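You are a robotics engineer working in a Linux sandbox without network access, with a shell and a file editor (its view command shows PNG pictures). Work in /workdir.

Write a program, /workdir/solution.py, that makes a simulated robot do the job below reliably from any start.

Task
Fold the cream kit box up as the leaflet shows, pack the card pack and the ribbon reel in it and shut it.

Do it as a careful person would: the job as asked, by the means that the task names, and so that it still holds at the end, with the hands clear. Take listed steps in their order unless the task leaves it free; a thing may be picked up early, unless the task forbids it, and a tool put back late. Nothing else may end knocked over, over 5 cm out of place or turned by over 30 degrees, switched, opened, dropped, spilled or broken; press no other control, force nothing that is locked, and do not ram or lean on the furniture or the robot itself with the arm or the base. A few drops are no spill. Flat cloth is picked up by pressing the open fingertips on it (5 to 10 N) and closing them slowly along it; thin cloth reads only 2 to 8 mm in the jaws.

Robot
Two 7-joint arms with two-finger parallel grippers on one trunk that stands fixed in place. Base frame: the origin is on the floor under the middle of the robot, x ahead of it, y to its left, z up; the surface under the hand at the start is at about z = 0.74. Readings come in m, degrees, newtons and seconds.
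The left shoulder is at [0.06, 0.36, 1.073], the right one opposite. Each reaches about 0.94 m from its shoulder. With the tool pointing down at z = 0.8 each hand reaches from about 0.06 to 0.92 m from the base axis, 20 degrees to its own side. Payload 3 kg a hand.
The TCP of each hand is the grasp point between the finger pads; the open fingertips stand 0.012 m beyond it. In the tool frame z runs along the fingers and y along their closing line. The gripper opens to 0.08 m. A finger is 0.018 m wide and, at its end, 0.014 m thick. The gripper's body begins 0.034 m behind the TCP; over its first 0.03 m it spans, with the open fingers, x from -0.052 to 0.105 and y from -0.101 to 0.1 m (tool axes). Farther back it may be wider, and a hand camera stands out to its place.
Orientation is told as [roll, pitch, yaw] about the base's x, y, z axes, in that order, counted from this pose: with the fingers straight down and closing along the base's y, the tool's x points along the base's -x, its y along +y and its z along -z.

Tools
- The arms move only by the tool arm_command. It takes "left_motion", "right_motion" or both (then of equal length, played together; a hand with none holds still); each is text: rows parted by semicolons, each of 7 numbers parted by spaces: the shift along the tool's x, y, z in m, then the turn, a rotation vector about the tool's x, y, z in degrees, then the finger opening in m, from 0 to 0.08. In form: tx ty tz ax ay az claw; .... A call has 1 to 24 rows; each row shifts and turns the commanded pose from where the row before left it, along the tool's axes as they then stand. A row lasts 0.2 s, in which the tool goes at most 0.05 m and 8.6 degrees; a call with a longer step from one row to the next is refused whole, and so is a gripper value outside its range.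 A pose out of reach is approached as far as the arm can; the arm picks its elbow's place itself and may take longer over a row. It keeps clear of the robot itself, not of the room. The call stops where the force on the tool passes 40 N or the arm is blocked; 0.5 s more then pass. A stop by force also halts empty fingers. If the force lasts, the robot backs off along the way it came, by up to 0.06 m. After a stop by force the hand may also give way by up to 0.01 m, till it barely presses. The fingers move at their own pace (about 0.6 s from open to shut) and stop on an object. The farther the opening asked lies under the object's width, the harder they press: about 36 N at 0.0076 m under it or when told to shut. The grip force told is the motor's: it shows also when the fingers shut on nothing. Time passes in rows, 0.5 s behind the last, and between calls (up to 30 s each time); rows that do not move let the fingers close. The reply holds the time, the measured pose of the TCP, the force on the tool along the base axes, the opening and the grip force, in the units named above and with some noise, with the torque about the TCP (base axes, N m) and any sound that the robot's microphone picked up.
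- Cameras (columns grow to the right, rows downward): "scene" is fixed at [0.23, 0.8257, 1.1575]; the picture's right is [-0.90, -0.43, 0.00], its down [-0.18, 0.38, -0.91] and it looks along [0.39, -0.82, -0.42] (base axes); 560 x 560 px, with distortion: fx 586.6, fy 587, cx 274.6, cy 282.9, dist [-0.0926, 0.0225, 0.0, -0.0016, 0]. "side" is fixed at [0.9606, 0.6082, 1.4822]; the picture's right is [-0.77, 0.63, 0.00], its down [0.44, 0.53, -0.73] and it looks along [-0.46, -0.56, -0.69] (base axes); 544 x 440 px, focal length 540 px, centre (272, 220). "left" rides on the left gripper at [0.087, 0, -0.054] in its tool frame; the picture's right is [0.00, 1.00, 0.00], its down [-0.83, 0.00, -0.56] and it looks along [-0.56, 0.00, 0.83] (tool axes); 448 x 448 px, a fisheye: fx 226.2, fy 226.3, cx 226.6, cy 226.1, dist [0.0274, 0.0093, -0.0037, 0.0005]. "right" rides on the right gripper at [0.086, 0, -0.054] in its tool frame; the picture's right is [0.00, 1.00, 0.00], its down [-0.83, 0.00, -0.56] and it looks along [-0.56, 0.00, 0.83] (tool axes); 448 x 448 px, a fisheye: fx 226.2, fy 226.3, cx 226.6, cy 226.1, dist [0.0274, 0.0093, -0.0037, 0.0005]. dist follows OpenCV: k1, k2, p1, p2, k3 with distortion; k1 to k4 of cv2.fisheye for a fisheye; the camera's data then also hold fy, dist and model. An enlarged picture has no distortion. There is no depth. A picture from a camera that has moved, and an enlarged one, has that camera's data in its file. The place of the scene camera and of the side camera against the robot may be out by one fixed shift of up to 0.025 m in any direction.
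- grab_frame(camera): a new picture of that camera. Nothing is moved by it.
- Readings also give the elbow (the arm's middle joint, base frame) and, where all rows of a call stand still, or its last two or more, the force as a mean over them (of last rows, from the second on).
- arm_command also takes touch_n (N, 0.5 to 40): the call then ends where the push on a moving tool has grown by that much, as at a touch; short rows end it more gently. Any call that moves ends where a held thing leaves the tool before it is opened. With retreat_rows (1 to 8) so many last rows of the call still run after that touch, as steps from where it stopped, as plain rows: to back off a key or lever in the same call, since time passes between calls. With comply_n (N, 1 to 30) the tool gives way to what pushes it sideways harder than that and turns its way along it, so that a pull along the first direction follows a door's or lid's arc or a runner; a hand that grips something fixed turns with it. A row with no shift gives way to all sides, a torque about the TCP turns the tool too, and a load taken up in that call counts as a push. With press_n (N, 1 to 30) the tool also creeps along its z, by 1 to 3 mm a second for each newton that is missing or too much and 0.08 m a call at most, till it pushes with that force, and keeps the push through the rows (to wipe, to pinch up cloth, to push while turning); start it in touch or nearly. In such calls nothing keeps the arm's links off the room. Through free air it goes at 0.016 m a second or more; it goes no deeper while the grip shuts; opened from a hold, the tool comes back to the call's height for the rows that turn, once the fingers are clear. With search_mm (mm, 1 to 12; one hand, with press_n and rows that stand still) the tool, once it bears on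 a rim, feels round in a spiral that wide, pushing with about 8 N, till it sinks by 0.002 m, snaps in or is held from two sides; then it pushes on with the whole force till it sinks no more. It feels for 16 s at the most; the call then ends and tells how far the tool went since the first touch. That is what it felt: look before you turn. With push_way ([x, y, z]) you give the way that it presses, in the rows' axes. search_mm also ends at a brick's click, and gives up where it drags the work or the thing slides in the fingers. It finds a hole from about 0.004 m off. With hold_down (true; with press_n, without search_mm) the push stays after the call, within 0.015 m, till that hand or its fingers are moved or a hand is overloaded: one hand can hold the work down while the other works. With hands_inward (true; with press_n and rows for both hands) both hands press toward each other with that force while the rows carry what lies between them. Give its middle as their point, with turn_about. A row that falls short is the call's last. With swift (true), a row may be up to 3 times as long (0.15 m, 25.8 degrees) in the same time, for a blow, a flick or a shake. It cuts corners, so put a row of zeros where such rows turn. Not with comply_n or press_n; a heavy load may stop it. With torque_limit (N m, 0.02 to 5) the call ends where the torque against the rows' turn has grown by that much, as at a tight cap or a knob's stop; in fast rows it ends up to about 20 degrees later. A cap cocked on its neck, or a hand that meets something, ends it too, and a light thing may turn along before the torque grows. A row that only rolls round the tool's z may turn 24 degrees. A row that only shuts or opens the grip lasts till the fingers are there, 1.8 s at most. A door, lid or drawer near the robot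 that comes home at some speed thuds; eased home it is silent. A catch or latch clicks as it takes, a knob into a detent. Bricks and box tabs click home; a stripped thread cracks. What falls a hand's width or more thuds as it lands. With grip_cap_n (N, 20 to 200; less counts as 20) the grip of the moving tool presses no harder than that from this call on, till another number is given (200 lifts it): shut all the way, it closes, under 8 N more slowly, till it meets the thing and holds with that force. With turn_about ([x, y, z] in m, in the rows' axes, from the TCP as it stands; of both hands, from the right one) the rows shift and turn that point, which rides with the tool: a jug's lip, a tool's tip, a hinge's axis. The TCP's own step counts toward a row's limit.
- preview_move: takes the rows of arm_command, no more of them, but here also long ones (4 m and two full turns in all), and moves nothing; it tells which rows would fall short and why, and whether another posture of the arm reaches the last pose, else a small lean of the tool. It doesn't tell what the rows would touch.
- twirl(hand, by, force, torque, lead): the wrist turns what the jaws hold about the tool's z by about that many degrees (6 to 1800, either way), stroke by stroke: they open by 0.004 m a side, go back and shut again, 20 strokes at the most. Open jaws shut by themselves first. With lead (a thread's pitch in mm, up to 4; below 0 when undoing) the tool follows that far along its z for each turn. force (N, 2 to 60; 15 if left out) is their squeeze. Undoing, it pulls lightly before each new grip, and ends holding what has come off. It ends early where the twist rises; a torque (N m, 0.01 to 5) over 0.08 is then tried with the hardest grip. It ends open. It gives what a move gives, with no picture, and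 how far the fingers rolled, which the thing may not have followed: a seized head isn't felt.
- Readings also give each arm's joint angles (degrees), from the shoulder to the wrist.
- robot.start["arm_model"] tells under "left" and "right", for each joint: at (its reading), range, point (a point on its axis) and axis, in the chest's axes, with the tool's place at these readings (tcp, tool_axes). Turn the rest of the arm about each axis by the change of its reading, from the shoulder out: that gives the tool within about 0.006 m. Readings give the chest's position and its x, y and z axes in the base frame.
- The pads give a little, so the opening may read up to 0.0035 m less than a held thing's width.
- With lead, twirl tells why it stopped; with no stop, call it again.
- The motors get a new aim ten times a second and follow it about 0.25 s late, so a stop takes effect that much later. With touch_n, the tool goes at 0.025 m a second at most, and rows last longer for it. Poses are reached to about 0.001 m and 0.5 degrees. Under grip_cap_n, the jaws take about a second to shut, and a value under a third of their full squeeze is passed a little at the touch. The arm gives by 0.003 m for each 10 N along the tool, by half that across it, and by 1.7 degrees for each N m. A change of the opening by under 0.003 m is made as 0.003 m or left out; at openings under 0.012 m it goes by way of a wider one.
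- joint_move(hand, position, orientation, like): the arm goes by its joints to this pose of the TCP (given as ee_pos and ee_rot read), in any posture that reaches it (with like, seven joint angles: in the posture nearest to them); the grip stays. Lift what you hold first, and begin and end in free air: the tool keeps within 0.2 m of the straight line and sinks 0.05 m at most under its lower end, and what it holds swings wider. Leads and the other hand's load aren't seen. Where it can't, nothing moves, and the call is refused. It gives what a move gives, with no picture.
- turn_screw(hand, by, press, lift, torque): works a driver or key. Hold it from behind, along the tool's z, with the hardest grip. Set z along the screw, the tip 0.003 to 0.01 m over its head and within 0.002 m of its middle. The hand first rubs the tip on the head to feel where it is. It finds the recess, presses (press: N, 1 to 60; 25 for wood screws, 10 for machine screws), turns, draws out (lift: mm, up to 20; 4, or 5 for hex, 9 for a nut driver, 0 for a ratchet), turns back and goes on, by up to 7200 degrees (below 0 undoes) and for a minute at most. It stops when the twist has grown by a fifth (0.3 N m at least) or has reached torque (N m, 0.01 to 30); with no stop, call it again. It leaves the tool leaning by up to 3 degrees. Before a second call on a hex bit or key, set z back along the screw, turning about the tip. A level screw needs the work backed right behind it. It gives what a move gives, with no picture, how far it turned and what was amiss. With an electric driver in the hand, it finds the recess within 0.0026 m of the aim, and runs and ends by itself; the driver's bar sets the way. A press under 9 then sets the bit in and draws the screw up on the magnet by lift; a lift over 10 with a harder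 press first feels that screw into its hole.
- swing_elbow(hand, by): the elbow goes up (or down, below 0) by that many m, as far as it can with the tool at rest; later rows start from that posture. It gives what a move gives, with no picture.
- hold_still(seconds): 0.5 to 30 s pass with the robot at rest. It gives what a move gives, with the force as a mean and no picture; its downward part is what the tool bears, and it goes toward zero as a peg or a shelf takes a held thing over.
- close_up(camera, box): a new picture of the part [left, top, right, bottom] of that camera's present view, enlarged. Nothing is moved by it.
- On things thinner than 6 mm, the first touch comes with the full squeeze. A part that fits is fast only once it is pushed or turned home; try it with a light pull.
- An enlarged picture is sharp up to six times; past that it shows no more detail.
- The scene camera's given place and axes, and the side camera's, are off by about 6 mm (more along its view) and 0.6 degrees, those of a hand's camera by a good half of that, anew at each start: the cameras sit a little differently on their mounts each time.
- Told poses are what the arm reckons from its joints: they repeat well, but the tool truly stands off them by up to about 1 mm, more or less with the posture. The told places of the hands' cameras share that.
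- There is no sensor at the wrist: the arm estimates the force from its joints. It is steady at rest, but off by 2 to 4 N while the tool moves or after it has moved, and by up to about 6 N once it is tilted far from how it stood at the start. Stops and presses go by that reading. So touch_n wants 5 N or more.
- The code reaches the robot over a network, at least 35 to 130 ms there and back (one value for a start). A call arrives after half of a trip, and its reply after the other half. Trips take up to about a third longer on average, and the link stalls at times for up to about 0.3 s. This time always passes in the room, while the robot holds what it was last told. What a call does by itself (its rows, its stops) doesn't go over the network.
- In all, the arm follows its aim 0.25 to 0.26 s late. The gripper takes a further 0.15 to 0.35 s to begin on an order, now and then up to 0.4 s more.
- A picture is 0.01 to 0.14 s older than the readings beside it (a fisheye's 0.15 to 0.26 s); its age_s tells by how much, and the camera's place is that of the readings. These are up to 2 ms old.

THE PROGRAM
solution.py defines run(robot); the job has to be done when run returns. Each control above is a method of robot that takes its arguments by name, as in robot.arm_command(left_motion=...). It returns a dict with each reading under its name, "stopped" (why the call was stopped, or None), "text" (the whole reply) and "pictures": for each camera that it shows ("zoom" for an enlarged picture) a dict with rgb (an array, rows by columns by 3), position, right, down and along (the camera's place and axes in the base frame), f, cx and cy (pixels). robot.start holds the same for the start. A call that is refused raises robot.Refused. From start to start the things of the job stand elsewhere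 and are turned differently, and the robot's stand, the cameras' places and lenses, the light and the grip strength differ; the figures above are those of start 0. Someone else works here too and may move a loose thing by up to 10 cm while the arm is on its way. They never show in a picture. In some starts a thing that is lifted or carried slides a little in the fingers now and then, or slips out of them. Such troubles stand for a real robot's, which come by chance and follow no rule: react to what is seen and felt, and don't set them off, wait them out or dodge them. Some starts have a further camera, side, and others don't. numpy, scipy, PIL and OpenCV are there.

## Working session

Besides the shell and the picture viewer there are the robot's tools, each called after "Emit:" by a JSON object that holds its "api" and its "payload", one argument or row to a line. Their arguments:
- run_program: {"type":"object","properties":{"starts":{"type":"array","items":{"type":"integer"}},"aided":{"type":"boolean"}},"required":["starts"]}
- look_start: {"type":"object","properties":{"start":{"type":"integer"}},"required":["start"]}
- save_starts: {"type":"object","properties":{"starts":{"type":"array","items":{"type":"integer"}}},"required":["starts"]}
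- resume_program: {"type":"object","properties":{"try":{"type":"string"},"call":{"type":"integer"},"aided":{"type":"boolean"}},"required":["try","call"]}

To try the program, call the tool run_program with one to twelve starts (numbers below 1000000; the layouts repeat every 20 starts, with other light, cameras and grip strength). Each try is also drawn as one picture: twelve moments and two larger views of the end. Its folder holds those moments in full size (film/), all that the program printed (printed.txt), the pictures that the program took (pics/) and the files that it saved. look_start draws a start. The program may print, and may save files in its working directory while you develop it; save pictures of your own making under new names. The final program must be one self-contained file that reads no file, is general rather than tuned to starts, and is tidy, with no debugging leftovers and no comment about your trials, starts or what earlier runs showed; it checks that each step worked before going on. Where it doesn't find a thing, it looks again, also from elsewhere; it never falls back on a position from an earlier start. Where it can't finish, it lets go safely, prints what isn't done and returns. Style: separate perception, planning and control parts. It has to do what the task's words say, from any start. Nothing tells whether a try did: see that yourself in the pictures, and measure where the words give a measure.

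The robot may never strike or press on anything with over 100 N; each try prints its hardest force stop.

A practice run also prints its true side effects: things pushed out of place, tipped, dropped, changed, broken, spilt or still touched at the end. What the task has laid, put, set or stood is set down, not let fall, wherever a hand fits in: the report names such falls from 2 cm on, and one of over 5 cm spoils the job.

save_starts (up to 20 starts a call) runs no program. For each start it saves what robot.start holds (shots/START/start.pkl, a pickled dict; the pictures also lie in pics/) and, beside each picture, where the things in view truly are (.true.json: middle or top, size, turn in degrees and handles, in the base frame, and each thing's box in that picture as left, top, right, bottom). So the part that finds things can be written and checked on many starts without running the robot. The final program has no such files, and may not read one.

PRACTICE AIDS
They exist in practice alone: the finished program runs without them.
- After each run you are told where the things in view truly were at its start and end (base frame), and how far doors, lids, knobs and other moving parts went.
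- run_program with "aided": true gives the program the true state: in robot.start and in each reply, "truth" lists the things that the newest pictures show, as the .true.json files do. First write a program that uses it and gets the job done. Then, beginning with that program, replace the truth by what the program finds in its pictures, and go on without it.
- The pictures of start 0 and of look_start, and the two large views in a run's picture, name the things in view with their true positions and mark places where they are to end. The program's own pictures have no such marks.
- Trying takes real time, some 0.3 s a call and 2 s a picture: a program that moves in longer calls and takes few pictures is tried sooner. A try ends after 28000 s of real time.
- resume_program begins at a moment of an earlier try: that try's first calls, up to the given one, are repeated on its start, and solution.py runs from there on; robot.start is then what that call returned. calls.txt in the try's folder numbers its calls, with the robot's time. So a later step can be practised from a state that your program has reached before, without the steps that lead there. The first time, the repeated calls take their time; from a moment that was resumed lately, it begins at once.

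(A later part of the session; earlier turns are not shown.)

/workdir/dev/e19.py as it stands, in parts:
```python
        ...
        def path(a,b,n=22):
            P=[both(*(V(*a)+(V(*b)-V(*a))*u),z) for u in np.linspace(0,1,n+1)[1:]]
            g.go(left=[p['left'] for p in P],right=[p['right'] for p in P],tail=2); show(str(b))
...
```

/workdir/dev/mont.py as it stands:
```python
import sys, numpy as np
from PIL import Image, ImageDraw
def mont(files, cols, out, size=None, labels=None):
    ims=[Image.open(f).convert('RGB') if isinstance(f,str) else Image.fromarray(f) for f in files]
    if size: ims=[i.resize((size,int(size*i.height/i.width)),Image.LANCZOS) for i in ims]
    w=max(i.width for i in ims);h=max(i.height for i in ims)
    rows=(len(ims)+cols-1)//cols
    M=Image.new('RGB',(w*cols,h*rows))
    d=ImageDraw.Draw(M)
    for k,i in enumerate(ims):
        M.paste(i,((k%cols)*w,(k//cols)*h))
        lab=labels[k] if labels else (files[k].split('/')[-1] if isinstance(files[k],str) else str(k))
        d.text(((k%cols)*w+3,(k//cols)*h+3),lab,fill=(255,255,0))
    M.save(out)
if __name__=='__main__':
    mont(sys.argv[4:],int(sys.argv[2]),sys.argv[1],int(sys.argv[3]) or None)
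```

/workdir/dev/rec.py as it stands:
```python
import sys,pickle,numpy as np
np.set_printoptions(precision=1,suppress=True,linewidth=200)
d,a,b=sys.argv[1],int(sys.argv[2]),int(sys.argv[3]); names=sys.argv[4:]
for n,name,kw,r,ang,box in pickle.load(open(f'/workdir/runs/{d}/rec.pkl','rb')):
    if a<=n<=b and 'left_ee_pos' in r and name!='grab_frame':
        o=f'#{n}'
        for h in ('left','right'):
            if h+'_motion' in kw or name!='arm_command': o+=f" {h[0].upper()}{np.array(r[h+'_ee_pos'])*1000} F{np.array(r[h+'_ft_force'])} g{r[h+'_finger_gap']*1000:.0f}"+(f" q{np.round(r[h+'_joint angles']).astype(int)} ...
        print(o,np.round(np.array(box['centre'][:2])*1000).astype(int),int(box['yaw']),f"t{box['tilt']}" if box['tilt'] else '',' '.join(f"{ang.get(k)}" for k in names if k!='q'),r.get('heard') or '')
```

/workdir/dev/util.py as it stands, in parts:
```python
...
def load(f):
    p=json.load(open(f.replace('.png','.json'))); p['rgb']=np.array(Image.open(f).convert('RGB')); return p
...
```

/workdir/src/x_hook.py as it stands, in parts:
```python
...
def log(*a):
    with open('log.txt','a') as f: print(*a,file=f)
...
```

Emit:
{"api": "run_program", "payload": {
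  "starts": [15,11,2],
  "aided": true
}}

```text
start 15: the program ran to its end; ended at 95 s after 66 calls; force stops 1, the hardest at 40 N; side effects: kitbox is still touched; picture: runs/057_start15/film.png
truly, at the start (base frame, m): cream kit box middle [0.422, 0.168, 0.741], turned 0.0 degrees; card pack middle [0.446, -0.186, 0.756], turned -76.0 degrees; cream kit box inside top [0.422, 0.17, 0.743], turned 0.0 degrees; ribbon reel middle [0.573, -0.162, 0.756], turned -79.0 degrees; leaflet middle [0.721, 0.217, 0.873], turned -101.0 degrees; cream kit box right back ear middle [0.534, 0.261, 0.741], turned to 0.0 degrees (shut 90.0, open 0.0); cream kit box right lid wing middle [0.523, 0.352, 0.741], turned to 0.0 degrees (shut 90.0, open 0.0); cream kit box right side middle [0.535, 0.168, 0.741], turned to -0.0 degrees (shut 90.0, open 0.0); cream kit box back wall middle [0.421, 0.261, 0.741], turned to -0.0 degrees (shut 90.0, open 0.0); cream kit box lid middle [0.421, 0.349, 0.741], turned to -0.0 degrees (shut 90.0, open 0.0); cream kit box lid flap middle [0.421, 0.433, 0.741], turned to 0.0 degrees (shut 90.0, open 0.0); goods board middle [0.515, -0.173, 0.744], turned -79.0 degrees; cream kit box right front ear middle [0.535, 0.076, 0.741], turned to -0.0 degrees (shut 90.0, open 0.0); cream kit box left lid wing middle [0.319, 0.352, 0.741], turned to 0.0 degrees (shut 90.0, open 0.0); cream kit box left back ear middle [0.308, 0.26, 0.741], turned to 0.0 degrees (shut 90.0, open 0.0); cream kit box front wall middle [0.422, 0.075, 0.741], turned to -0.0 degrees (shut 90.0, open 0.0)
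truly, at the end (base frame, m): cream kit box middle [0.414, 0.12, 0.741], turned 0.0 degrees; card pack middle [0.446, -0.186, 0.756], turned -76.0 degrees; cream kit box inside top [0.414, 0.122, 0.743], turned 0.0 degrees; ribbon reel middle [0.573, -0.162, 0.756], turned -79.0 degrees; cream kit box back wall middle [0.415, 0.213, 0.742], turned to 0.1 degrees (shut 90.0, open 0.0); cream kit box left side middle [0.301, 0.121, 0.742], turned to 0.4 degrees (shut 90.0, open 0.0); cream kit box left front ear middle [0.3, 0.028, 0.742], turned to 0.0 degrees (shut 90.0, open 0.0); cream kit box right back ear middle [0.526, 0.212, 0.75], turned to 0.1 degrees (shut 90.0, open 0.0); cream kit box left back ear middle [0.302, 0.213, 0.742], turned to 0.2 degrees (shut 90.0, open 0.0); cream kit box right side middle [0.526, 0.119, 0.75], turned to 17.8 degrees (shut 90.0, open 0.0); cream kit box lid middle [0.415, 0.301, 0.742], turned to -0.2 degrees (shut 90.0, open 0.0); cream kit box front wall middle [0.413, 0.027, 0.742], turned to 0.2 degrees (shut 90.0, open 0.0); cream kit box left lid wing middle [0.314, 0.305, 0.742], turned to -0.0 degrees (shut 90.0, open 0.0); cream kit box wall top middle [0.413, -0.003, 0.742], turned to 5.5 degrees (shut 90.0, open 0.0); cream kit box right lid wing middle [0.517, 0.303, 0.742], turned to 0.0 degrees (shut 90.0, open 0.0); cream kit box right front ear middle [0.525, 0.027, 0.75], turned to -0.0 degrees (shut 90.0, open 0.0)
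truly, parts that move: cream kit box right back ear turns from 90 (shut) to 0 (open) degrees: 0 at the start, 0 to 0.1 on the way, 0.1 at the end; cream kit box right lid wing turns from 90 (shut) to 0 (open) degrees: 0 at the start, 0 to 0 on the way, 0 at the end; cream kit box right side turns from 90 (shut) to 0 (open) degrees: -0 at the start, -0 to 43.7 on the way, 17.8 at the end; cream kit box back wall turns from 90 (shut) to 0 (open) degrees: -0 at the start, -0 to 0.2 on the way, 0.1 at the end; cream kit box lid turns from 90 (shut) to 0 (open) degrees: -0 at the start, -0.2 to -0 on the way, -0.2 at the end; cream kit box lid flap turns from 90 (shut) to 0 (open) degrees: 0 at the start, 0 to 0 on the way, -0 at the end; cream kit box right front ear turns from 90 (shut) to 0 (open) degrees: -0 at the start, -0 to -0 on the way, -0 at the end; cream kit box left lid wing turns from 90 (shut) to 0 (open) degrees: 0 at the start, 0 to 0 on the way, -0 at the end

start 11: the program ran to its end; ended at 413 s after 204 calls; force stops 1, the hardest at 40 N; side effects: kitbox front is still touched; kitbox inner is still touched; kitbox lid is still touched; picture: runs/057_start11/film.png
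truly, at the start (base frame, m): cream kit box middle [0.686, 0.09, 0.741], turned 15.0 degrees; card pack middle [0.662, -0.247, 0.756], turned -92.0 degrees; cream kit box inside top [0.686, 0.091, 0.743], turned 15.0 degrees; ribbon reel middle [0.792, -0.257, 0.756], turned -95.0 degrees; cream kit box lid middle [0.64, 0.265, 0.741], turned to -0.0 degrees (shut 90.0, open 0.0); cream kit box left lid wing middle [0.541, 0.243, 0.741], turned to 0.0 degrees (shut 90.0, open 0.0); cream kit box back wall middle [0.663, 0.18, 0.741], turned to -0.0 degrees (shut 90.0, open 0.0); cream kit box lid flap middle [0.62, 0.346, 0.741], turned to 0.0 degrees (shut 90.0, open 0.0); cream kit box left back ear middle [0.553, 0.151, 0.741], turned to 0.0 degrees (shut 90.0, open 0.0); cream kit box right lid wing middle [0.738, 0.294, 0.741], turned to 0.0 degrees (shut 90.0, open 0.0); cream kit box right back ear middle [0.772, 0.208, 0.741], turned to 0.0 degrees (shut 90.0, open 0.0); cream kit box left side middle [0.576, 0.061, 0.741], turned to -0.0 degrees (shut 90.0, open 0.0); cream kit box right side middle [0.796, 0.118, 0.741], turned to -0.0 degrees (shut 90.0, open 0.0); goods board middle [0.732, -0.252, 0.744], turned -95.0 degrees; cream kit box front wall middle [0.709, 0.0, 0.741], turned to -0.0 degrees (shut 90.0, open 0.0); cream kit box left front ear middle [0.6, -0.028, 0.741], turned to -0.0 degrees (shut 90.0, open 0.0)
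truly, at the end (base frame, m): cream kit box middle [0.547, 0.094, 0.749], turned 0.0 degrees; card pack middle [0.662, -0.247, 0.756], turned -92.0 degrees; cream kit box inside top [0.547, 0.096, 0.751], turned 0.0 degrees; ribbon reel middle [0.792, -0.257, 0.756], turned -95.0 degrees; cream kit box wall top middle [0.548, 0.022, 0.81], turned to 35.5 degrees (shut 90.0, open 0.0); cream kit box inner wall middle [0.547, 0.048, 0.803], turned to 84.1 degrees (shut 90.0, open 0.0); cream kit box lid middle [0.546, 0.275, 0.741], turned to 3.3 degrees (shut 90.0, open 0.0); cream kit box front wall middle [0.548, 0.024, 0.78], turned to 78.5 degrees (shut 90.0, open 0.0); cream kit box back wall middle [0.546, 0.187, 0.743], turned to 0.8 degrees (shut 90.0, open 0.0); cream kit box left front ear middle [0.489, 0.032, 0.781], turned to 88.5 degrees (shut 90.0, open 0.0); cream kit box right front ear middle [0.606, 0.033, 0.782], turned to 88.4 degrees (shut 90.0, open 0.0); cream kit box right back ear middle [0.605, 0.163, 0.772], turned to 83.1 degrees (shut 90.0, open 0.0); cream kit box left back ear middle [0.488, 0.161, 0.772], turned to 85.1 degrees (shut 90.0, open 0.0); cream kit box left lid wing middle [0.444, 0.277, 0.742], turned to 0.6 degrees (shut 90.0, open 0.0); cream kit box right lid wing middle [0.647, 0.279, 0.742], turned to 0.4 degrees (shut 90.0, open 0.0); cream kit box lid flap middle [0.545, 0.358, 0.742], turned to 0.3 degrees (shut 90.0, open 0.0)
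truly, parts that move: cream kit box lid turns from 90 (shut) to 0 (open) degrees: -0 at the start, -0.4 to 4.2 on the way, 3.3 at the end; cream kit box left lid wing turns from 90 (shut) to 0 (open) degrees: 0 at the start, 0 to 0.6 on the way, 0.6 at the end; cream kit box back wall turns from 90 (shut) to 0 (open) degrees: -0 at the start, -2 to 0.8 on the way, 0.8 at the end; cream kit box lid flap turns from 90 (shut) to 0 (open) degrees: 0 at the start, 0 to 0.3 on the way, 0.3 at the end; cream kit box left back ear turns from 90 (shut) to 0 (open) degrees: 0 at the start, -26.1 to 144.6 on the way, 85.1 at the end; cream kit box right lid wing turns from 90 (shut) to 0 (open) degrees: 0 at the start, 0 to 0.4 on the way, 0.4 at the end; cream kit box right back ear turns from 90 (shut) to 0 (open) degrees: 0 at the start, -14.9 to 143.6 on the way, 83.1 at the end; cream kit box left side turns from 90 (shut) to 0 (open) degrees: -0 at the start, -0 to 147.2 on the way, 88 at the end

start 2: the program ran to its end; ended at 379 s after 186 calls; force stops 1, the hardest at 50 N; side effects: kitbox front is still touched; kitbox inner is still touched; kitbox lid is still touched; picture: runs/057_start2/film.png
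truly, at the start (base frame, m): cream kit box middle [0.471, 0.112, 0.741], turned 1.0 degrees; card pack middle [0.551, -0.203, 0.756], turned 91.0 degrees; cream kit box inside top [0.471, 0.114, 0.743], turned 1.0 degrees; ribbon reel middle [0.421, -0.198, 0.756], turned 88.0 degrees; leaflet middle [0.712, 0.125, 0.873], turned -90.0 degrees; cream kit box right back ear middle [0.583, 0.206, 0.741], turned to 0.0 degrees (shut 90.0, open 0.0); goods board middle [0.481, -0.2, 0.744], turned 88.0 degrees; cream kit box right lid wing middle [0.571, 0.298, 0.741], turned to 0.0 degrees (shut 90.0, open 0.0); cream kit box right side middle [0.584, 0.114, 0.741], turned to -0.0 degrees (shut 90.0, open 0.0); cream kit box inner wall middle [0.472, -0.04, 0.741], turned to -0.0 degrees (shut 90.0, open 0.0); cream kit box back wall middle [0.47, 0.206, 0.741], turned to -0.0 degrees (shut 90.0, open 0.0); cream kit box lid middle [0.469, 0.294, 0.741], turned to -0.0 degrees (shut 90.0, open 0.0); cream kit box wall top middle [0.472, -0.011, 0.741], turned to -0.0 degrees (shut 90.0, open 0.0); cream kit box front wall middle [0.472, 0.019, 0.741], turned to -0.0 degrees (shut 90.0, open 0.0); cream kit box lid flap middle [0.468, 0.377, 0.741], turned to 0.0 degrees (shut 90.0, open 0.0); cream kit box right front ear middle [0.585, 0.021, 0.741], turned to -0.0 degrees (shut 90.0, open 0.0)
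truly, at the end (base frame, m): cream kit box middle [0.443, 0.101, 0.741], turned 0.0 degrees; card pack middle [0.551, -0.203, 0.756], turned 91.0 degrees; cream kit box inside top [0.443, 0.103, 0.743], turned 0.0 degrees; ribbon reel middle [0.421, -0.198, 0.756], turned 87.0 degrees; cream kit box wall top middle [0.444, 0.037, 0.795], turned to 84.0 degrees (shut 90.0, open 0.0); cream kit box inner wall middle [0.443, 0.067, 0.793], turned to 12.2 degrees (shut 90.0, open 0.0); cream kit box lid middle [0.442, 0.283, 0.741], turned to 0.0 degrees (shut 90.0, open 0.0); cream kit box front wall middle [0.444, 0.034, 0.768], turned to 88.9 degrees (shut 90.0, open 0.0); cream kit box back wall middle [0.443, 0.195, 0.741], turned to -0.0 degrees (shut 90.0, open 0.0); cream kit box right front ear middle [0.501, 0.038, 0.769], turned to 89.6 degrees (shut 90.0, open 0.0); cream kit box left front ear middle [0.386, 0.038, 0.768], turned to 89.5 degrees (shut 90.0, open 0.0); cream kit box left back ear middle [0.385, 0.166, 0.768], turned to 86.1 degrees (shut 90.0, open 0.0); cream kit box right back ear middle [0.501, 0.167, 0.769], turned to 85.3 degrees (shut 90.0, open 0.0); cream kit box right side middle [0.53, 0.102, 0.768], turned to 88.8 degrees (shut 90.0, open 0.0); cream kit box left side middle [0.356, 0.101, 0.768], turned to 89.1 degrees (shut 90.0, open 0.0); cream kit box left lid wing middle [0.34, 0.285, 0.742], turned to 0.3 degrees (shut 90.0, open 0.0)
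truly, parts that move: cream kit box right back ear turns from 90 (shut) to 0 (open) degrees: 0 at the start, -19.8 to 144.5 on the way, 85.3 at the end; cream kit box right lid wing turns from 90 (shut) to 0 (open) degrees: 0 at the start, 0 to 0.3 on the way, 0.2 at the end; cream kit box right side turns from 90 (shut) to 0 (open) degrees: -0 at the start, -0 to 145 on the way, 88.8 at the end; cream kit box inner wall turns from 90 (shut) to 0 (open) degrees: -0 at the start, -0 to 18.3 on the way, 12.2 at the end; cream kit box back wall turns from 90 (shut) to 0 (open) degrees: -0 at the start, -0.1 to 0.3 on the way, -0 at the end; cream kit box lid turns from 90 (shut) to 0 (open) degrees: -0 at the start, -0.3 to 0.1 on the way, 0 at the end; cream kit box wall top turns from 90 (shut) to 0 (open) degrees: -0 at the start, -0 to 84 on the way, 84 at the end; cream kit box front wall turns from 90 (shut) to 0 (open) degrees: -0 at the start, -0.3 to 89 on the way, 88.9 at the end
```

```bash
cd /workdir; for s in 15 11 2; do echo "--- $s"; grep -v "^==\|calib\|hold" runs/057_start$s/log.txt | grep "=\|FAIL\|!" | cut -c1-200; done;  python3 dev/rec.py 057_start15 47 66 "right side" "left side" | cut -c1-120
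```

```text
--- 15
  #42 look (413.1,119.6,-1.0) WT=6 IW=24 
  #58 look (410.3,119.4,-1.7) fs=18 
   #65 ! stopped in row 3 (left hand): the force on the tool passed its limit at 40 N (the readings are from after the stop); the commanded pose is now the measured one
FAIL #65 Blocked('stopped in row 3 (left hand): the force on the tool passed its limit at 40 N (the readings are from after the stop); the commanded pose is now the measured one') ['raise_sides:792', 
   (413.7,120.0,-0.4) WT=6 IW=24 fs=18 
--- 11
  #48 look (546.7,92.4,0.4) WT=2 IW=29 
  #64 look (544.7,91.6,-0.4) fs=18 
  #80 look (549.1,92.4,1.0) ns=17 
  #95 look (547.9,92.6,0.9) ns=87 nfe=-11 nbe=-11 
  #105 look (547.8,92.6,1.0) fs=85 
  #116 look (547.4,92.6,0.9) fs=79 ffe=86 
  #125 look (547.1,92.7,0.8) ns=81 nfe=85 
  #144 look (547.9,93.0,0.9) nbe=86 
  #156 look (547.9,93.0,0.9) ns=88 fbe=85 
  #170 look (548.1,93.3,0.9) fs=90 
  #177 look (547.4,94.5,0.3) FW=46 ffe=87 
  #189 look (547.5,94.5,0.2) fs=86 fbe=83 
   #195 ! stopped in row 5 (right hand): the held thing left the tool; the commanded pose is now the measured one
   #203 ! stopped in row 4 (left hand): the force on the tool passed its limit at 40 N (the readings are from after the stop); the commanded pose is now the measured one
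FAIL #203 Blocked('stopped in row 4 (left hand): the force on the tool passed its limit at 40 N (the readings are from after the stop); the commanded pose is now the measured one') ['lock_front_wall:8
   (548.1,92.7,0.5) FW=79 WT=36 IW=85 L=4 ns=88 nfe=89 nbe=85 fs=88 ffe=88 fbe=83 
--- 2
  #41 look (441.4,95.1,0.2) WT=23 IW=5 
  #57 look (438.6,94.7,-0.7) fs=18 
  #74 look (443.1,95.6,1.0) ns=17 
  #89 look (443.1,96.4,1.1) ns=87 nfe=-11 nbe=-11 
  #99 look (442.6,96.6,1.1) fs=86 ffe=-7 fbe=-7 
  #110 look (442.6,96.5,1.1) fs=80 ffe=85 
  #119 look (442.5,96.6,1.1) ns=81 nfe=85 
  #137 look (442.6,96.6,1.1) nbe=86 
  #149 look (442.9,96.4,1.0) ns=88 fs=82 fbe=86 
  #164 look (442.9,97.4,1.0) fs=90 
  #171 look (442.2,98.6,0.3) FW=46 ffe=87 
  #182 look (442.0,98.6,0.3) fs=87 ffe=85 
   #185 ! stopped in row 9 (right hand): the force on the tool passed its limit at 50 N (the readings are from after the stop); the commanded pose is now the measured one
FAIL #185 Blocked('stopped in row 9 (right hand): the force on the tool passed its limit at 50 N (the readings are from after the stop); the commanded pose is now the measured one') ['lock_front_wall:
   (443.3,101.4,0.4) FW=89 WT=84 IW=12 ns=89 nfe=90 nbe=86 fs=89 ffe=90 fbe=85 
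#47 R[558.9  73.7 755. ] F[10.   0.7  0.5] g0 [412 120] -1  0.4 0.1 
#48 R[558.2  73.4 755.2] F[11.8  0.   0.5] g0 [412 119] -1  0.7 0.1 
#49 R[557.7  73.2 755.1] F[12.1  0.   0.6] g0 [411 119] -1  0.6 0.1 
#50 R[558.1  73.6 760.1] F[10.1  0.4  0.4] g0 [411 119] -2  6.6 0.1 
#51 R[556.   73.3 767.6] F[12.5  1.3  0.3] g0 [411 119] -2  15.0 0.1 
#52 R[551.8  73.2 776.9] F[12.5  0.2  2.1] g0 [410 119] -2  26.4 0.1 
#53 R[542.7  73.7 789.9] F[11.  -1.   5.3] g0 [410 119] -2  43.7 0.1 
#54 R[567.4  75.1 795.5] F[1.3 2.4 0.2] g0 [410 119] -2  17.8 0.1 
#55 R[567.5  75.2 835.4] F[0.7 2.1 0.9] g0 [410 119] -2  17.8 0.1 
#56 R[570.7  -5.8 841.3] F[2.7 0.2 1.2] g0 [410 119] -2  17.8 0.1 
#59 R[374.3 -25.9 841.3] F[1.6 0.9 0.4] g0 [410 119] -2  17.8 0.1 
#60 R[253.8  82.1 814.5] F[ 0.6  1.3 -0.6] g0 [411 119] -2  17.8 0.1 
#61 R[254.6  81.1 764.3] F[0.6 2.  1.1] g0 [411 119] -2  17.8 0.1 
#62 R[254.1  82.  765.6] F[0.5 1.7 0.3] g0 [411 119] -2  17.8 0.1 
#63 R[262.3  81.9 754.7] F[-3.8  1.9  0.1] g0 [411 119] -2  17.8 0.3 
#64 R[263.9  81.9 754.8] F[-7.4  1.3  0.7] g0 [412 119] -1  17.8 0.4 
#65 R[264.8  81.3 755.2] F[ 1.1  0.6 -1.5] g0 [414 120] 0  17.8 0.4 
```

```bash
cd /workdir; for a in "056_start15 183 196" "057_start11 190 204" "057_start2 183 186"; do python3 dev/rec.py $a "front wall" "wall top" "inner wall" | cut -c1-120; echo; done; for a in "056_start15 29 42" "057_start2 27 40"; do python3 dev/rec.py $a "front wall" "wall top" "inner wall" | cut -c1-120; echo; done; python3 dev/rec.py 057_start2 165 170 "front wall" "wall top" "inner wall"| cut -c1-160; python3 dev/rec.py 057_start11 171 176 "front wall" "wall top" "inner wall"| cut -c1-160
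```

```text
#183 R[411.9 -51.7 792.9] F[ 0.   1.2 -0.3] g34 [414 123] -1  46.6 3.4 29.1 
#184 R[413.4  58.8 819.9] F[ 2.3 -0.5  5.5] g34 [414 123] -1  84.1 14.0 66.1 
#185 R[413.8  70.  772.9] F[-0.2  2.8  6.4] g34 [414 123] -1  90.4 16.4 128.6 
#186 R[413.   67.6 771.9] F[1.7 8.5 1.7] g27 [413 123] -1  90.4 25.4 126.8 
#187 R[412.8  63.4 771.6] F[0.3 7.7 1.5] g19 [413 123] -1  90.4 39.9 123.8 
#188 R[412.8  60.3 770.6] F[-0.2  6.1  0.9] g13 [413 123] -1  90.5 51.1 122.2 
#189 R[412.8  58.8 769.5] F[0.3 5.2 1.9] g10 [413 123] -1  90.5 57.2 121.1 
#190 R[412.8  58.9 764.7] F[-1.4  3.2  8.3] g9 [413 123] -1  90.5 59.6 119.5 
#191 R[413.1  59.  764.3] F[-4.8 -1.2 20.3] g10 [413 123] -1  90.4 60.9 118.1 
#192 R[413.4  59.3 763.2] F[-6.2 -2.4 26.1] g10 [413 123] -1  89.8 74.8 104.1 
#193 L[414.2 273.6 757.4] F[ 3.7 -2.1 30.7] g80 R[413.7  59.1 762.5] F[-6.2 -2.8 25.7] g10 [414 123] -1  89.6 80.5 98.7 
#194 R[413.7  59.8 762.7] F[-2.  -0.1  5.1] g30 [414 123] -1  89.9 79.6 99.5 
#195 R[413.6  57.4 832.2] F[ 0.3  0.8 -0.6] g30 [414 123] -1  89.6 79.5 99.6 

#190 R[548.6 -79.9 793.5] F[-0.2 -1.4 -0.7] g34 [547  95] 0  46.4 3.4 29.4 
#191 R[547.7  30.5 819.9] F[-1.6 -2.3  2.2] g34 [548  95] 0  83.0 14.0 67.1 
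#192 R[547.   43.  772.6] F[-2.3  0.   4.6] g34 [548  95] 0  90.4 17.1 127.6 
#193 R[546.6  39.9 771.4] F[1.3 5.3 1. ] g27 [547  95] 0  90.4 27.3 125.7 
#194 R[546.5  36.  771. ] F[-0.8  3.   0.3] g19 [547  95] 0  90.3 41.1 123.0 
#195 R[546.7  32.7 770.8] F[ 1.4 -0.7 -0.8] g12 [547  95] 0  90.4 54.0 120.5 
#196 R[546.7  31.  769.4] F[-0.5  2.8  1.8] g9 [547  95] 0 t1 90.5 58.5 120.9 
#197 R[546.8  31.1 769.2] F[-5.4 -2.7 17.1] g9 [548  95] 0 t1 90.5 59.5 119.9 
#198 R[547.3  31.3 767.7] F[-7.6 -4.9 23.5] g9 [548  95] 0  90.5 60.3 119.2 
#199 R[548.2  31.2 764.3] F[-5.9 -2.6 24.2] g9 [548  95] 0  90.5 60.6 118.9 
#200 R[548.3  31.3 764.2] F[-9.8 -5.1 30.8] g9 [548  95] 0  90.4 61.1 118.5 
#201 L[546.3 245.6 757.8] F[-1.3 -2.8 29.9] g80 R[548.6  31.3 764. ] F[-8.8 -4.5 30.3] g9 [548  95] 0  90.4 62.2 117.5 
#202 R[548.1  31.2 765. ] F[ 0.2 -0.1  1.3] g30 [548  95] 0  89.4 55.0 111.1 
#203 R[547.8  33.7 816.3] F[-0.2 -3.   0.7] g30 [548  92] 0 t5 79.0 35.6 85.1 

#183 R[443.2 -76.7 792.9] F[ 2.3 -2.3  0.3] g34 [442  99] 0  45.4 24.1 6.4 
#184 R[443.3  35.3 820.6] F[ 1.3 -2.3  3.7] g34 [442  99] 0  82.3 60.0 16.3 
#185 R[443.8  50.2 806.3] F[ 0.8 -0.3  1.6] g34 [443 101] 0  89.0 84.0 12.2 

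#30 R[409.9 -80.8 762.2] F[0.  1.8 0.9] g0 [413 118] -1  0.0 -0.0 -0.0 
#31 R[410.  -80.  762.6] F[0.3 1.7 0.7] g0 [413 118] -1  0.0 -0.0 -0.0 
#32 R[410.4 -72.7 752.7] F[-0.5 -8.8  6.1] g0 [413 118] -1  -0.0 -0.0 -0.0 
#33 R[410.4 -72.5 752.7] F[  0.2 -10.9   6.5] g0 [413 118] -1  -0.0 -0.0 -0.0 
#34 R[410.5 -72.2 752.7] F[ -2.  -11.8   7.2] g0 [413 118] -1  -0.0 -0.0 -0.0 
#35 R[410.3 -70.2 759.1] F[ 0.6 -9.4  0.3] g0 [413 119] -1  1.4 2.1 2.0 
#36 R[410.4 -67.3 769.7] F[  1.6 -11.    1.6] g0 [413 120] -1  2.0 7.2 7.0 
#37 R[410.6 -61.  781.7] F[  0.4 -12.4   5.2] g0 [413 120] -1  -0.1 15.0 17.7 
#38 R[411. -48. 796.] F[-1.  -6.9  8.7] g0 [413 120] -1  -0.1 14.9 40.5 
#39 R[411.2 -32.8 803.7] F[ 0.3 -3.   6.7] g0 [413 120] -1  -0.1 12.8 62.0 
#40 R[410.  -79.8 807.9] F[ 1.1  0.4 -0.8] g0 [413 120] -1  -0.0 1.6 28.3 
#41 R[409.6 -80.5 832.4] F[-0.5  1.3  0.4] g0 [413 120] -1  -0.0 1.6 28.3 

#27 R[ 442.6 -105.3  822.4] F[0.5 0.3 0.1] g0 [442  93] 0  0.0 -0.0 0.0 
#30 R[ 442.1 -104.4  763.3] F[ 1.4  1.1 -2.7] g0 [442  93] 0  0.0 -0.0 0.0 
#31 R[ 442.  -104.5  762.2] F[ 0.6  0.8 -1.5] g0 [442  93] 0  0.0 -0.0 0.0 
#32 R[443.1 -96.5 752.5] F[  0.6 -12.8   7. ] g0 [442  93] 0  -0.0 -0.0 0.0 
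#33 R[442.7 -95.9 759.2] F[ 1.7 -9.6 -1.4] g0 [442  94] 0  2.1 1.4 1.2 
#34 R[442.6 -92.9 770.4] F[  0.  -12.1   0.4] g0 [442  94] 0  3.7 6.0 5.5 
#35 R[442.9 -86.8 782.2] F[  1.3 -13.7   1.3] g0 [441  95] 0  1.4 15.2 14.8 
#36 R[442.8 -74.1 796.7] F[  1.9 -10.9   5.5] g0 [441  95] 0  -0.1 34.2 17.9 
#37 R[442.8 -59.4 804.8] F[ 0.2 -6.1  4.3] g0 [441  95] 0  -0.1 52.0 18.3 
#38 R[ 442.7 -104.3  808.6] F[-0.3  2.2  0. ] g0 [441  95] 0  -0.0 23.1 5.4 
#39 R[ 442.1 -104.7  831.9] F[-0.8  0.7 -0.4] g0 [441  95] 0  -0.0 23.1 5.4 

#165 R[392.6 -44.1 785.6] F[ 3.  -1.1  0.9] g80 [443  97] 1  -0.1 22.8 5.3 
#166 R[391.   63.8 847. ] F[ 0.5 -1.6  0.4] g80 [442  99] 0  77.3 36.3 9.2 
#167 R[390.   71.3 845.7] F[-0.6 -2.1  0.2] g80 [442  99] 0  82.4 35.6 9.2 
#168 L[528.2 140.2 788.8] F[ 0.9 -2.4 26. ] g3 R[390.3  71.3 845.7] F[-0.2 -1.9 -0.1] g80 [442  99] 0  82.5 35.6 9.2 
#169 R[392.4 -15.6 859.2] F[-0.2 -0.4 -1.5] g80 [442  99] 0  45.5 24.1 6.4 
#171 R[498.8 -47.5 784.4] F[-1.1 -2.2 -0.5] g80 [548  93] 1  -0.1 1.9 28.2 
#172 R[496.6  59.4 846.4] F[ 0.5 -2.6  2.2] g80 [547  95] 0  79.0 7.6 40.3 
#173 R[496.5  66.9 845.3] F[ 0.6 -3.2  0.8] g80 [547  95] 0  84.0 7.5 40.1 
#174 L[634.2 136.4 787.9] F[-3.7  1.7 26.6] g3 R[496.5  66.9 845.3] F[ 1.  -3.1  1. ] g80 [547  95] 0  84.1 7.5 40.1 
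#175 R[498.  -20.6 858.7] F[-0.7 -3.5  0. ] g80 [547  95] 0  46.4 3.4 29.4 
```

```bash
cd /workdir; python3 - <<'E'
import pickle,numpy as np
np.set_printoptions(precision=1,suppress=True)
for d,a,b in (('057_start15',44,66),('057_start11',34,78)):
    print(d)
    for n,name,kw,r,ang,box in pickle.load(open(f'runs/{d}/rec.pkl','rb')):
        if a<=n<=b and name=='arm_command' and np.linalg.norm(r['right_ft_force'])>5.5 or n in(a,b): print(n,np.array(r['left_ee_pos'])*1000,np.array(r['left_ft_force']),round(np.linalg.norm(r['left_ft_force'])),np.array(r['right_ft_force']),ang.get('left side'),ang.get('right side'))
E
```

```text
057_start15
44 [413.4 167.1 757.4] [ 0.5  0.9 30.9] 31 [1.9 1.8 0.4] 0.1 0.1
46 [413.2 167.  757.4] [-0.3  0.6 31.4] 31 [8.9 1.3 0.5] 0.1 0.3
47 [412.9 166.9 757.4] [-0.9  0.9 31.7] 32 [10.   0.7  0.5] 0.1 0.4
48 [412.4 167.1 757.6] [-2.4  0.8 29.1] 29 [11.8  0.   0.5] 0.1 0.7
49 [412.2 167.1 757.6] [-3.1  0.8 29.2] 29 [12.1  0.   0.6] 0.1 0.6
50 [411.5 166.9 757.4] [-4.   1.  29.8] 30 [10.1  0.4  0.4] 0.1 6.6
51 [411.3 166.8 757.4] [-4.6  0.7 30. ] 30 [12.5  1.3  0.3] 0.1 15.0
52 [411.2 166.8 757.4] [-4.8  0.7 29.8] 30 [12.5  0.2  2.1] 0.1 26.4
53 [411.2 166.8 757.4] [-4.7  1.  29.7] 30 [11.  -1.   5.3] 0.1 43.7
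64 [412.7 167.  757.3] [-1.7  0.1 30.8] 31 [-7.4  1.3  0.7] 0.4 17.8Traceback (most recent call last):
  File "<stdin>", line 6, in <module>
KeyError: 'left_ee_pos'
```

```bash
cd /workdir; python3 - <<'E'
import pickle,numpy as np
np.set_printoptions(precision=1,suppress=True)
for d,a,b in (('057_start15',62,66),('057_start11',66,78),('056_start1',66,72)):
    print(d)
    for n,name,kw,r,ang,box in pickle.load(open(f'runs/{d}/rec.pkl','rb')):
        if a<=n<=b and name=='arm_command': print(n,np.array(r['left_ee_pos'])*1000,np.array(r['left_ft_force']),round(np.linalg.norm(r['left_ft_force'])),np.array(r['right_ft_force']),ang.get('left side'),np.array(box['centre'])*1000,r['left_joint angles'])
E
```

```text
057_start15
62 [411.4 166.9 757.4] [-4.   0.6 29.6] 30 [0.5 1.7 0.3] 0.1 [411. 119. 741.] [17.6, 22.6, 4.3, 146.4, 95.3, 33.5, 18.0]
63 [411.7 166.9 757.4] [-2.6  0.9 29.7] 30 [-3.8  1.9  0.1] 0.3 [411. 119. 741.] [17.6, 22.6, 4.3, 146.3, 95.4, 33.5, 18.0]
64 [412.7 167.  757.3] [-1.7  0.1 30.8] 31 [-7.4  1.3  0.7] 0.4 [412. 119. 741.] [17.6, 22.7, 4.3, 146.3, 95.8, 33.5, 18.0]
65 [413.3 167.7 757.9] [ 1.6 -1.3 -0.1] 2 [ 1.1  0.6 -1.5] 0.4 [414. 120. 741.] [17.6, 22.5, 4.3, 146.4, 96.0, 33.3, 18.1]
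057_start11
66 [545.1 139.4 757.8] [-5.1  1.1 29.3] 30 [-0.2 -1.8  0.2] 0.2 [545.  91. 741.] [9.2, 33.6, 10.3, 125.7, 74.4, 30.9, 37.9]
67 [545.1 139.4 757.8] [-4.5  0.2 28.5] 29 [-0.9 -0.7  0.3] 0.2 [545.  91. 741.] [9.3, 33.6, 10.3, 125.7, 74.4, 30.9, 37.9]
68 [545.1 139.3 757.8] [-4.9  1.  29. ] 29 [-0.7 -2.2  0.1] 0.2 [545.  91. 741.] [9.3, 33.6, 10.3, 125.7, 74.4, 30.9, 38.0]
69 [545.9 139.4 757.8] [-2.3  0.7 28.3] 28 [-9.4 -2.9 -0.3] 0.1 [546.  92. 741.] [9.2, 33.6, 10.3, 125.7, 74.7, 30.7, 38.0]
70 [546.  139.7 757.9] [-1.3 -0.4 30.3] 30 [-10.2  -3.9  -1. ] 0.1 [546.  92. 741.] [9.2, 33.7, 10.4, 125.6, 74.8, 30.7, 37.9]
71 [546.5 140.  757.8] [ 0.4 -0.2 29.9] 30 [-11.9  -4.9   0.4] 0.1 [547.  92. 741.] [9.1, 33.7, 10.4, 125.6, 75.0, 30.6, 38.0]
72 [547.4 139.8 757.7] [ 1.8 -0.3 29.5] 30 [-7.3 -4.4 -1.6] 6.3 [548.  92. 741.] [9.1, 33.7, 10.4, 125.5, 75.2, 30.5, 38.0]
73 [547.6 139.9 757.7] [ 2.4 -0.1 29.3] 29 [-11.1  -6.7  -3. ] 13.6 [549.  92. 741.] [9.1, 33.7, 10.4, 125.5, 75.3, 30.4, 38.0]
74 [547.9 140.1 757.7] [ 3.3 -0.3 29. ] 29 [-11.7  -4.6   0.8] 24.7 [549.  92. 741.] [9.1, 33.7, 10.4, 125.5, 75.4, 30.4, 38.0]
75 [548.  140.1 757.8] [ 3.6 -0.1 28.8] 29 [-11.8  -7.9   3. ] 42.9 [549.  92. 741.] [9.1, 33.8, 10.4, 125.5, 75.4, 30.3, 38.0]
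76 [548.  140.1 757.8] [ 2.9  0.6 29.2] 29 [ 0.4 -2.9 -1.1] 17.2 [549.  92. 741.] [9.1, 33.7, 10.4, 125.6, 75.4, 30.4, 38.0]
77 [548.  140.1 757.8] [ 2.7  0.1 29.4] 30 [ 0.4 -1.5  0.4] 17.2 [549.  92. 741.] [9.1, 33.7, 10.4, 125.5, 75.4, 30.4, 38.0]
78 [547.9 140.1 757.8] [ 2.7 -0.2 29.5] 30 [ 0.  -3.2 -2.6] 17.2 [549.  92. 741.] [9.1, 33.7, 10.4, 125.5, 75.4, 30.4, 38.0]
056_start1
66 [487.8 138.2 757.5] [-3.2  1.  28.4] 29 [-0.1 -1.1  0.7] 0.1 [487.  90. 741.] [13.8, 28.9, 8.4, 134.2, 85.0, 30.7, 29.7]
67 [488.7 138.2 757.7] [-2.1 -0.2 30.4] 30 [-6.3 -0.2  3.7] 0.5 [488.  90. 741.] [13.7, 29.0, 8.4, 134.1, 85.3, 30.6, 29.8]
68 [489.3 138.3 757.5] [-1.1  0.1 29.6] 30 [-8.4 -0.7  4.4] 0.6 [489.  91. 741.] [13.7, 29.0, 8.5, 134.0, 85.6, 30.5, 29.8]
69 [490.2 138.5 757.7] [-0.3  0.2 29.3] 29 [-10.4  -0.9   4.9] 0.6 [490.  91. 741.] [13.7, 29.1, 8.5, 133.9, 85.8, 30.4, 29.8]
70 [490.4 138.5 757.7] [ 0.4  0.2 29.1] 29 [-10.7  -1.9   5.1] 0.5 [490.  91. 741.] [13.7, 29.1, 8.5, 133.9, 85.9, 30.4, 29.8]
71 [490.8 138.5 757.8] [ 1.2  0.1 28.8] 29 [-8.7 -1.   0.5] 5.6 [491.  91. 741.] [13.7, 29.1, 8.5, 133.9, 86.0, 30.3, 29.8]
72 [491.  138.5 757.8] [ 1.2 -0.1 29.1] 29 [-0.1  0.2  0.6] 1.1 [491.  91. 741.] [13.7, 29.1, 8.5, 133.9, 86.1, 30.3, 29.8]
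```

```bash
cd /workdir; ls runs/056_start15/pics | grep png | tr '\n' ' ' | cut -c1-900; cd runs/056_start15/pics; python3 ../../../dev/mont.py /tmp/m.png 3 448 005_left.png 006_right.png 008_left.png 170_left.png 196_left.png 197_right.png
```

```text
000_left.png 000_right.png 000_scene.png 000_side.png 002_left.png 003_right.png 006_left.png 007_right.png 009_left.png 010_right.png 014_left.png 015_right.png 021_left.png 022_right.png 025_left.png 026_right.png 033_left.png 034_right.png 050_left.png 051_right.png 070_left.png 071_right.png 091_left.png 092_right.png 101_left.png 102_right.png 110_left.png 111_right.png 114_left.png 115_right.png 123_left.png 124_right.png 137_left.png 138_right.png 148_left.png 149_right.png 158_left.png 159_right.png 169_left.png 170_right.png 183_left.png 184_right.png 197_left.png 198_right.png 205_left.png 206_right.png 217_left.png 218_right.png 233_left.png 234_right.png 248_left.png 249_right.png 262_left.png 263_right.png 270_left.png 271_right.png 280_scene.png Traceback (most recent call last):
  File "/workdir/runs/056_start15/pics/../../../dev/mont.py", line 16, in <module>
    mont(sys.argv[4:],int(sys.argv[2]),sys.argv[1],int(sys.argv[3]) or None)
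    ~~~~^^^^^^^^^^^^^^^^^^^^^^^^^^^^^^^^^^^^^^^^^^^^^^^^^^^^^^^^^^^^^^^^^^^^
  File "/workdir/runs/056_start15/pics/../../../dev/mont.py", line 4, in mont
    ims=[Image.open(f).convert('RGB') if isinstance(f,str) else Image.fromarray(f) for f in files]
         ~~~~~~~~~~^^^
    fp = builtins.open(filename, "rb")
FileNotFoundError: [Errno 2] No such file or directory: '005_left.png'
```

View /tmp/m.png

```text
The path /tmp/m.png does not exist. Please provide a valid path.
```

```bash
cd /workdir/runs/056_start15/pics; python3 ../../../dev/mont.py /tmp/m.png 3 448 006_left.png 007_right.png 009_left.png 206_right.png 233_left.png 234_right.png
```

```text
(no output)
```

View /tmp/m.png

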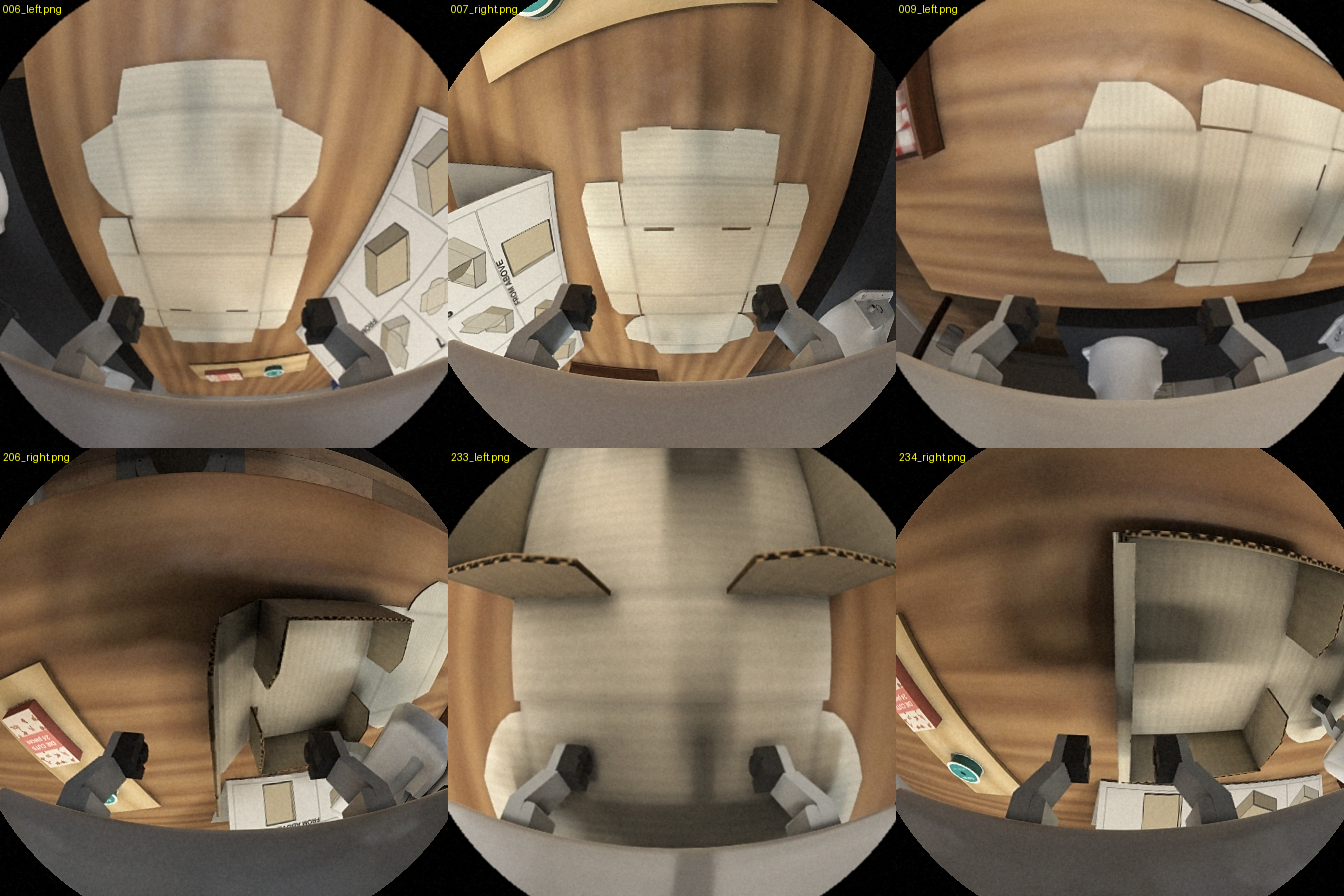

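```bash
cd /workdir; python3 - <<'E'
import cv2,numpy as np,sys
sys.path.insert(0,'dev'); from mont import mont
ims=[]
for f in ('056_start15/pics/206_right.png','056_start11/pics/'+sorted(x for x in __import__('os').listdir('runs/056_start11/pics') if x.endswith('right.png'))[-3]):
    a=cv2.imread('runs/'+f)[...,::-1]; g=cv2.GaussianBlur(a.astype(np.float32),(0,0),0.8); L=np.log(g+4)
    n=lambda x,lo,hi: np.repeat(np.clip((x-lo)/(hi-lo)*255,0,255).astype(np.uint8)[...,None],3,2)
    ims+= [np.ascontiguousarray(a),n(L[...,1]-L[...,0],-0.5,0.05),n(L[...,2]-L[...,0],-1.1,0.1)]
mont(ims,3,'/tmp/m.png',448)
E
```

```text
(no output)
```

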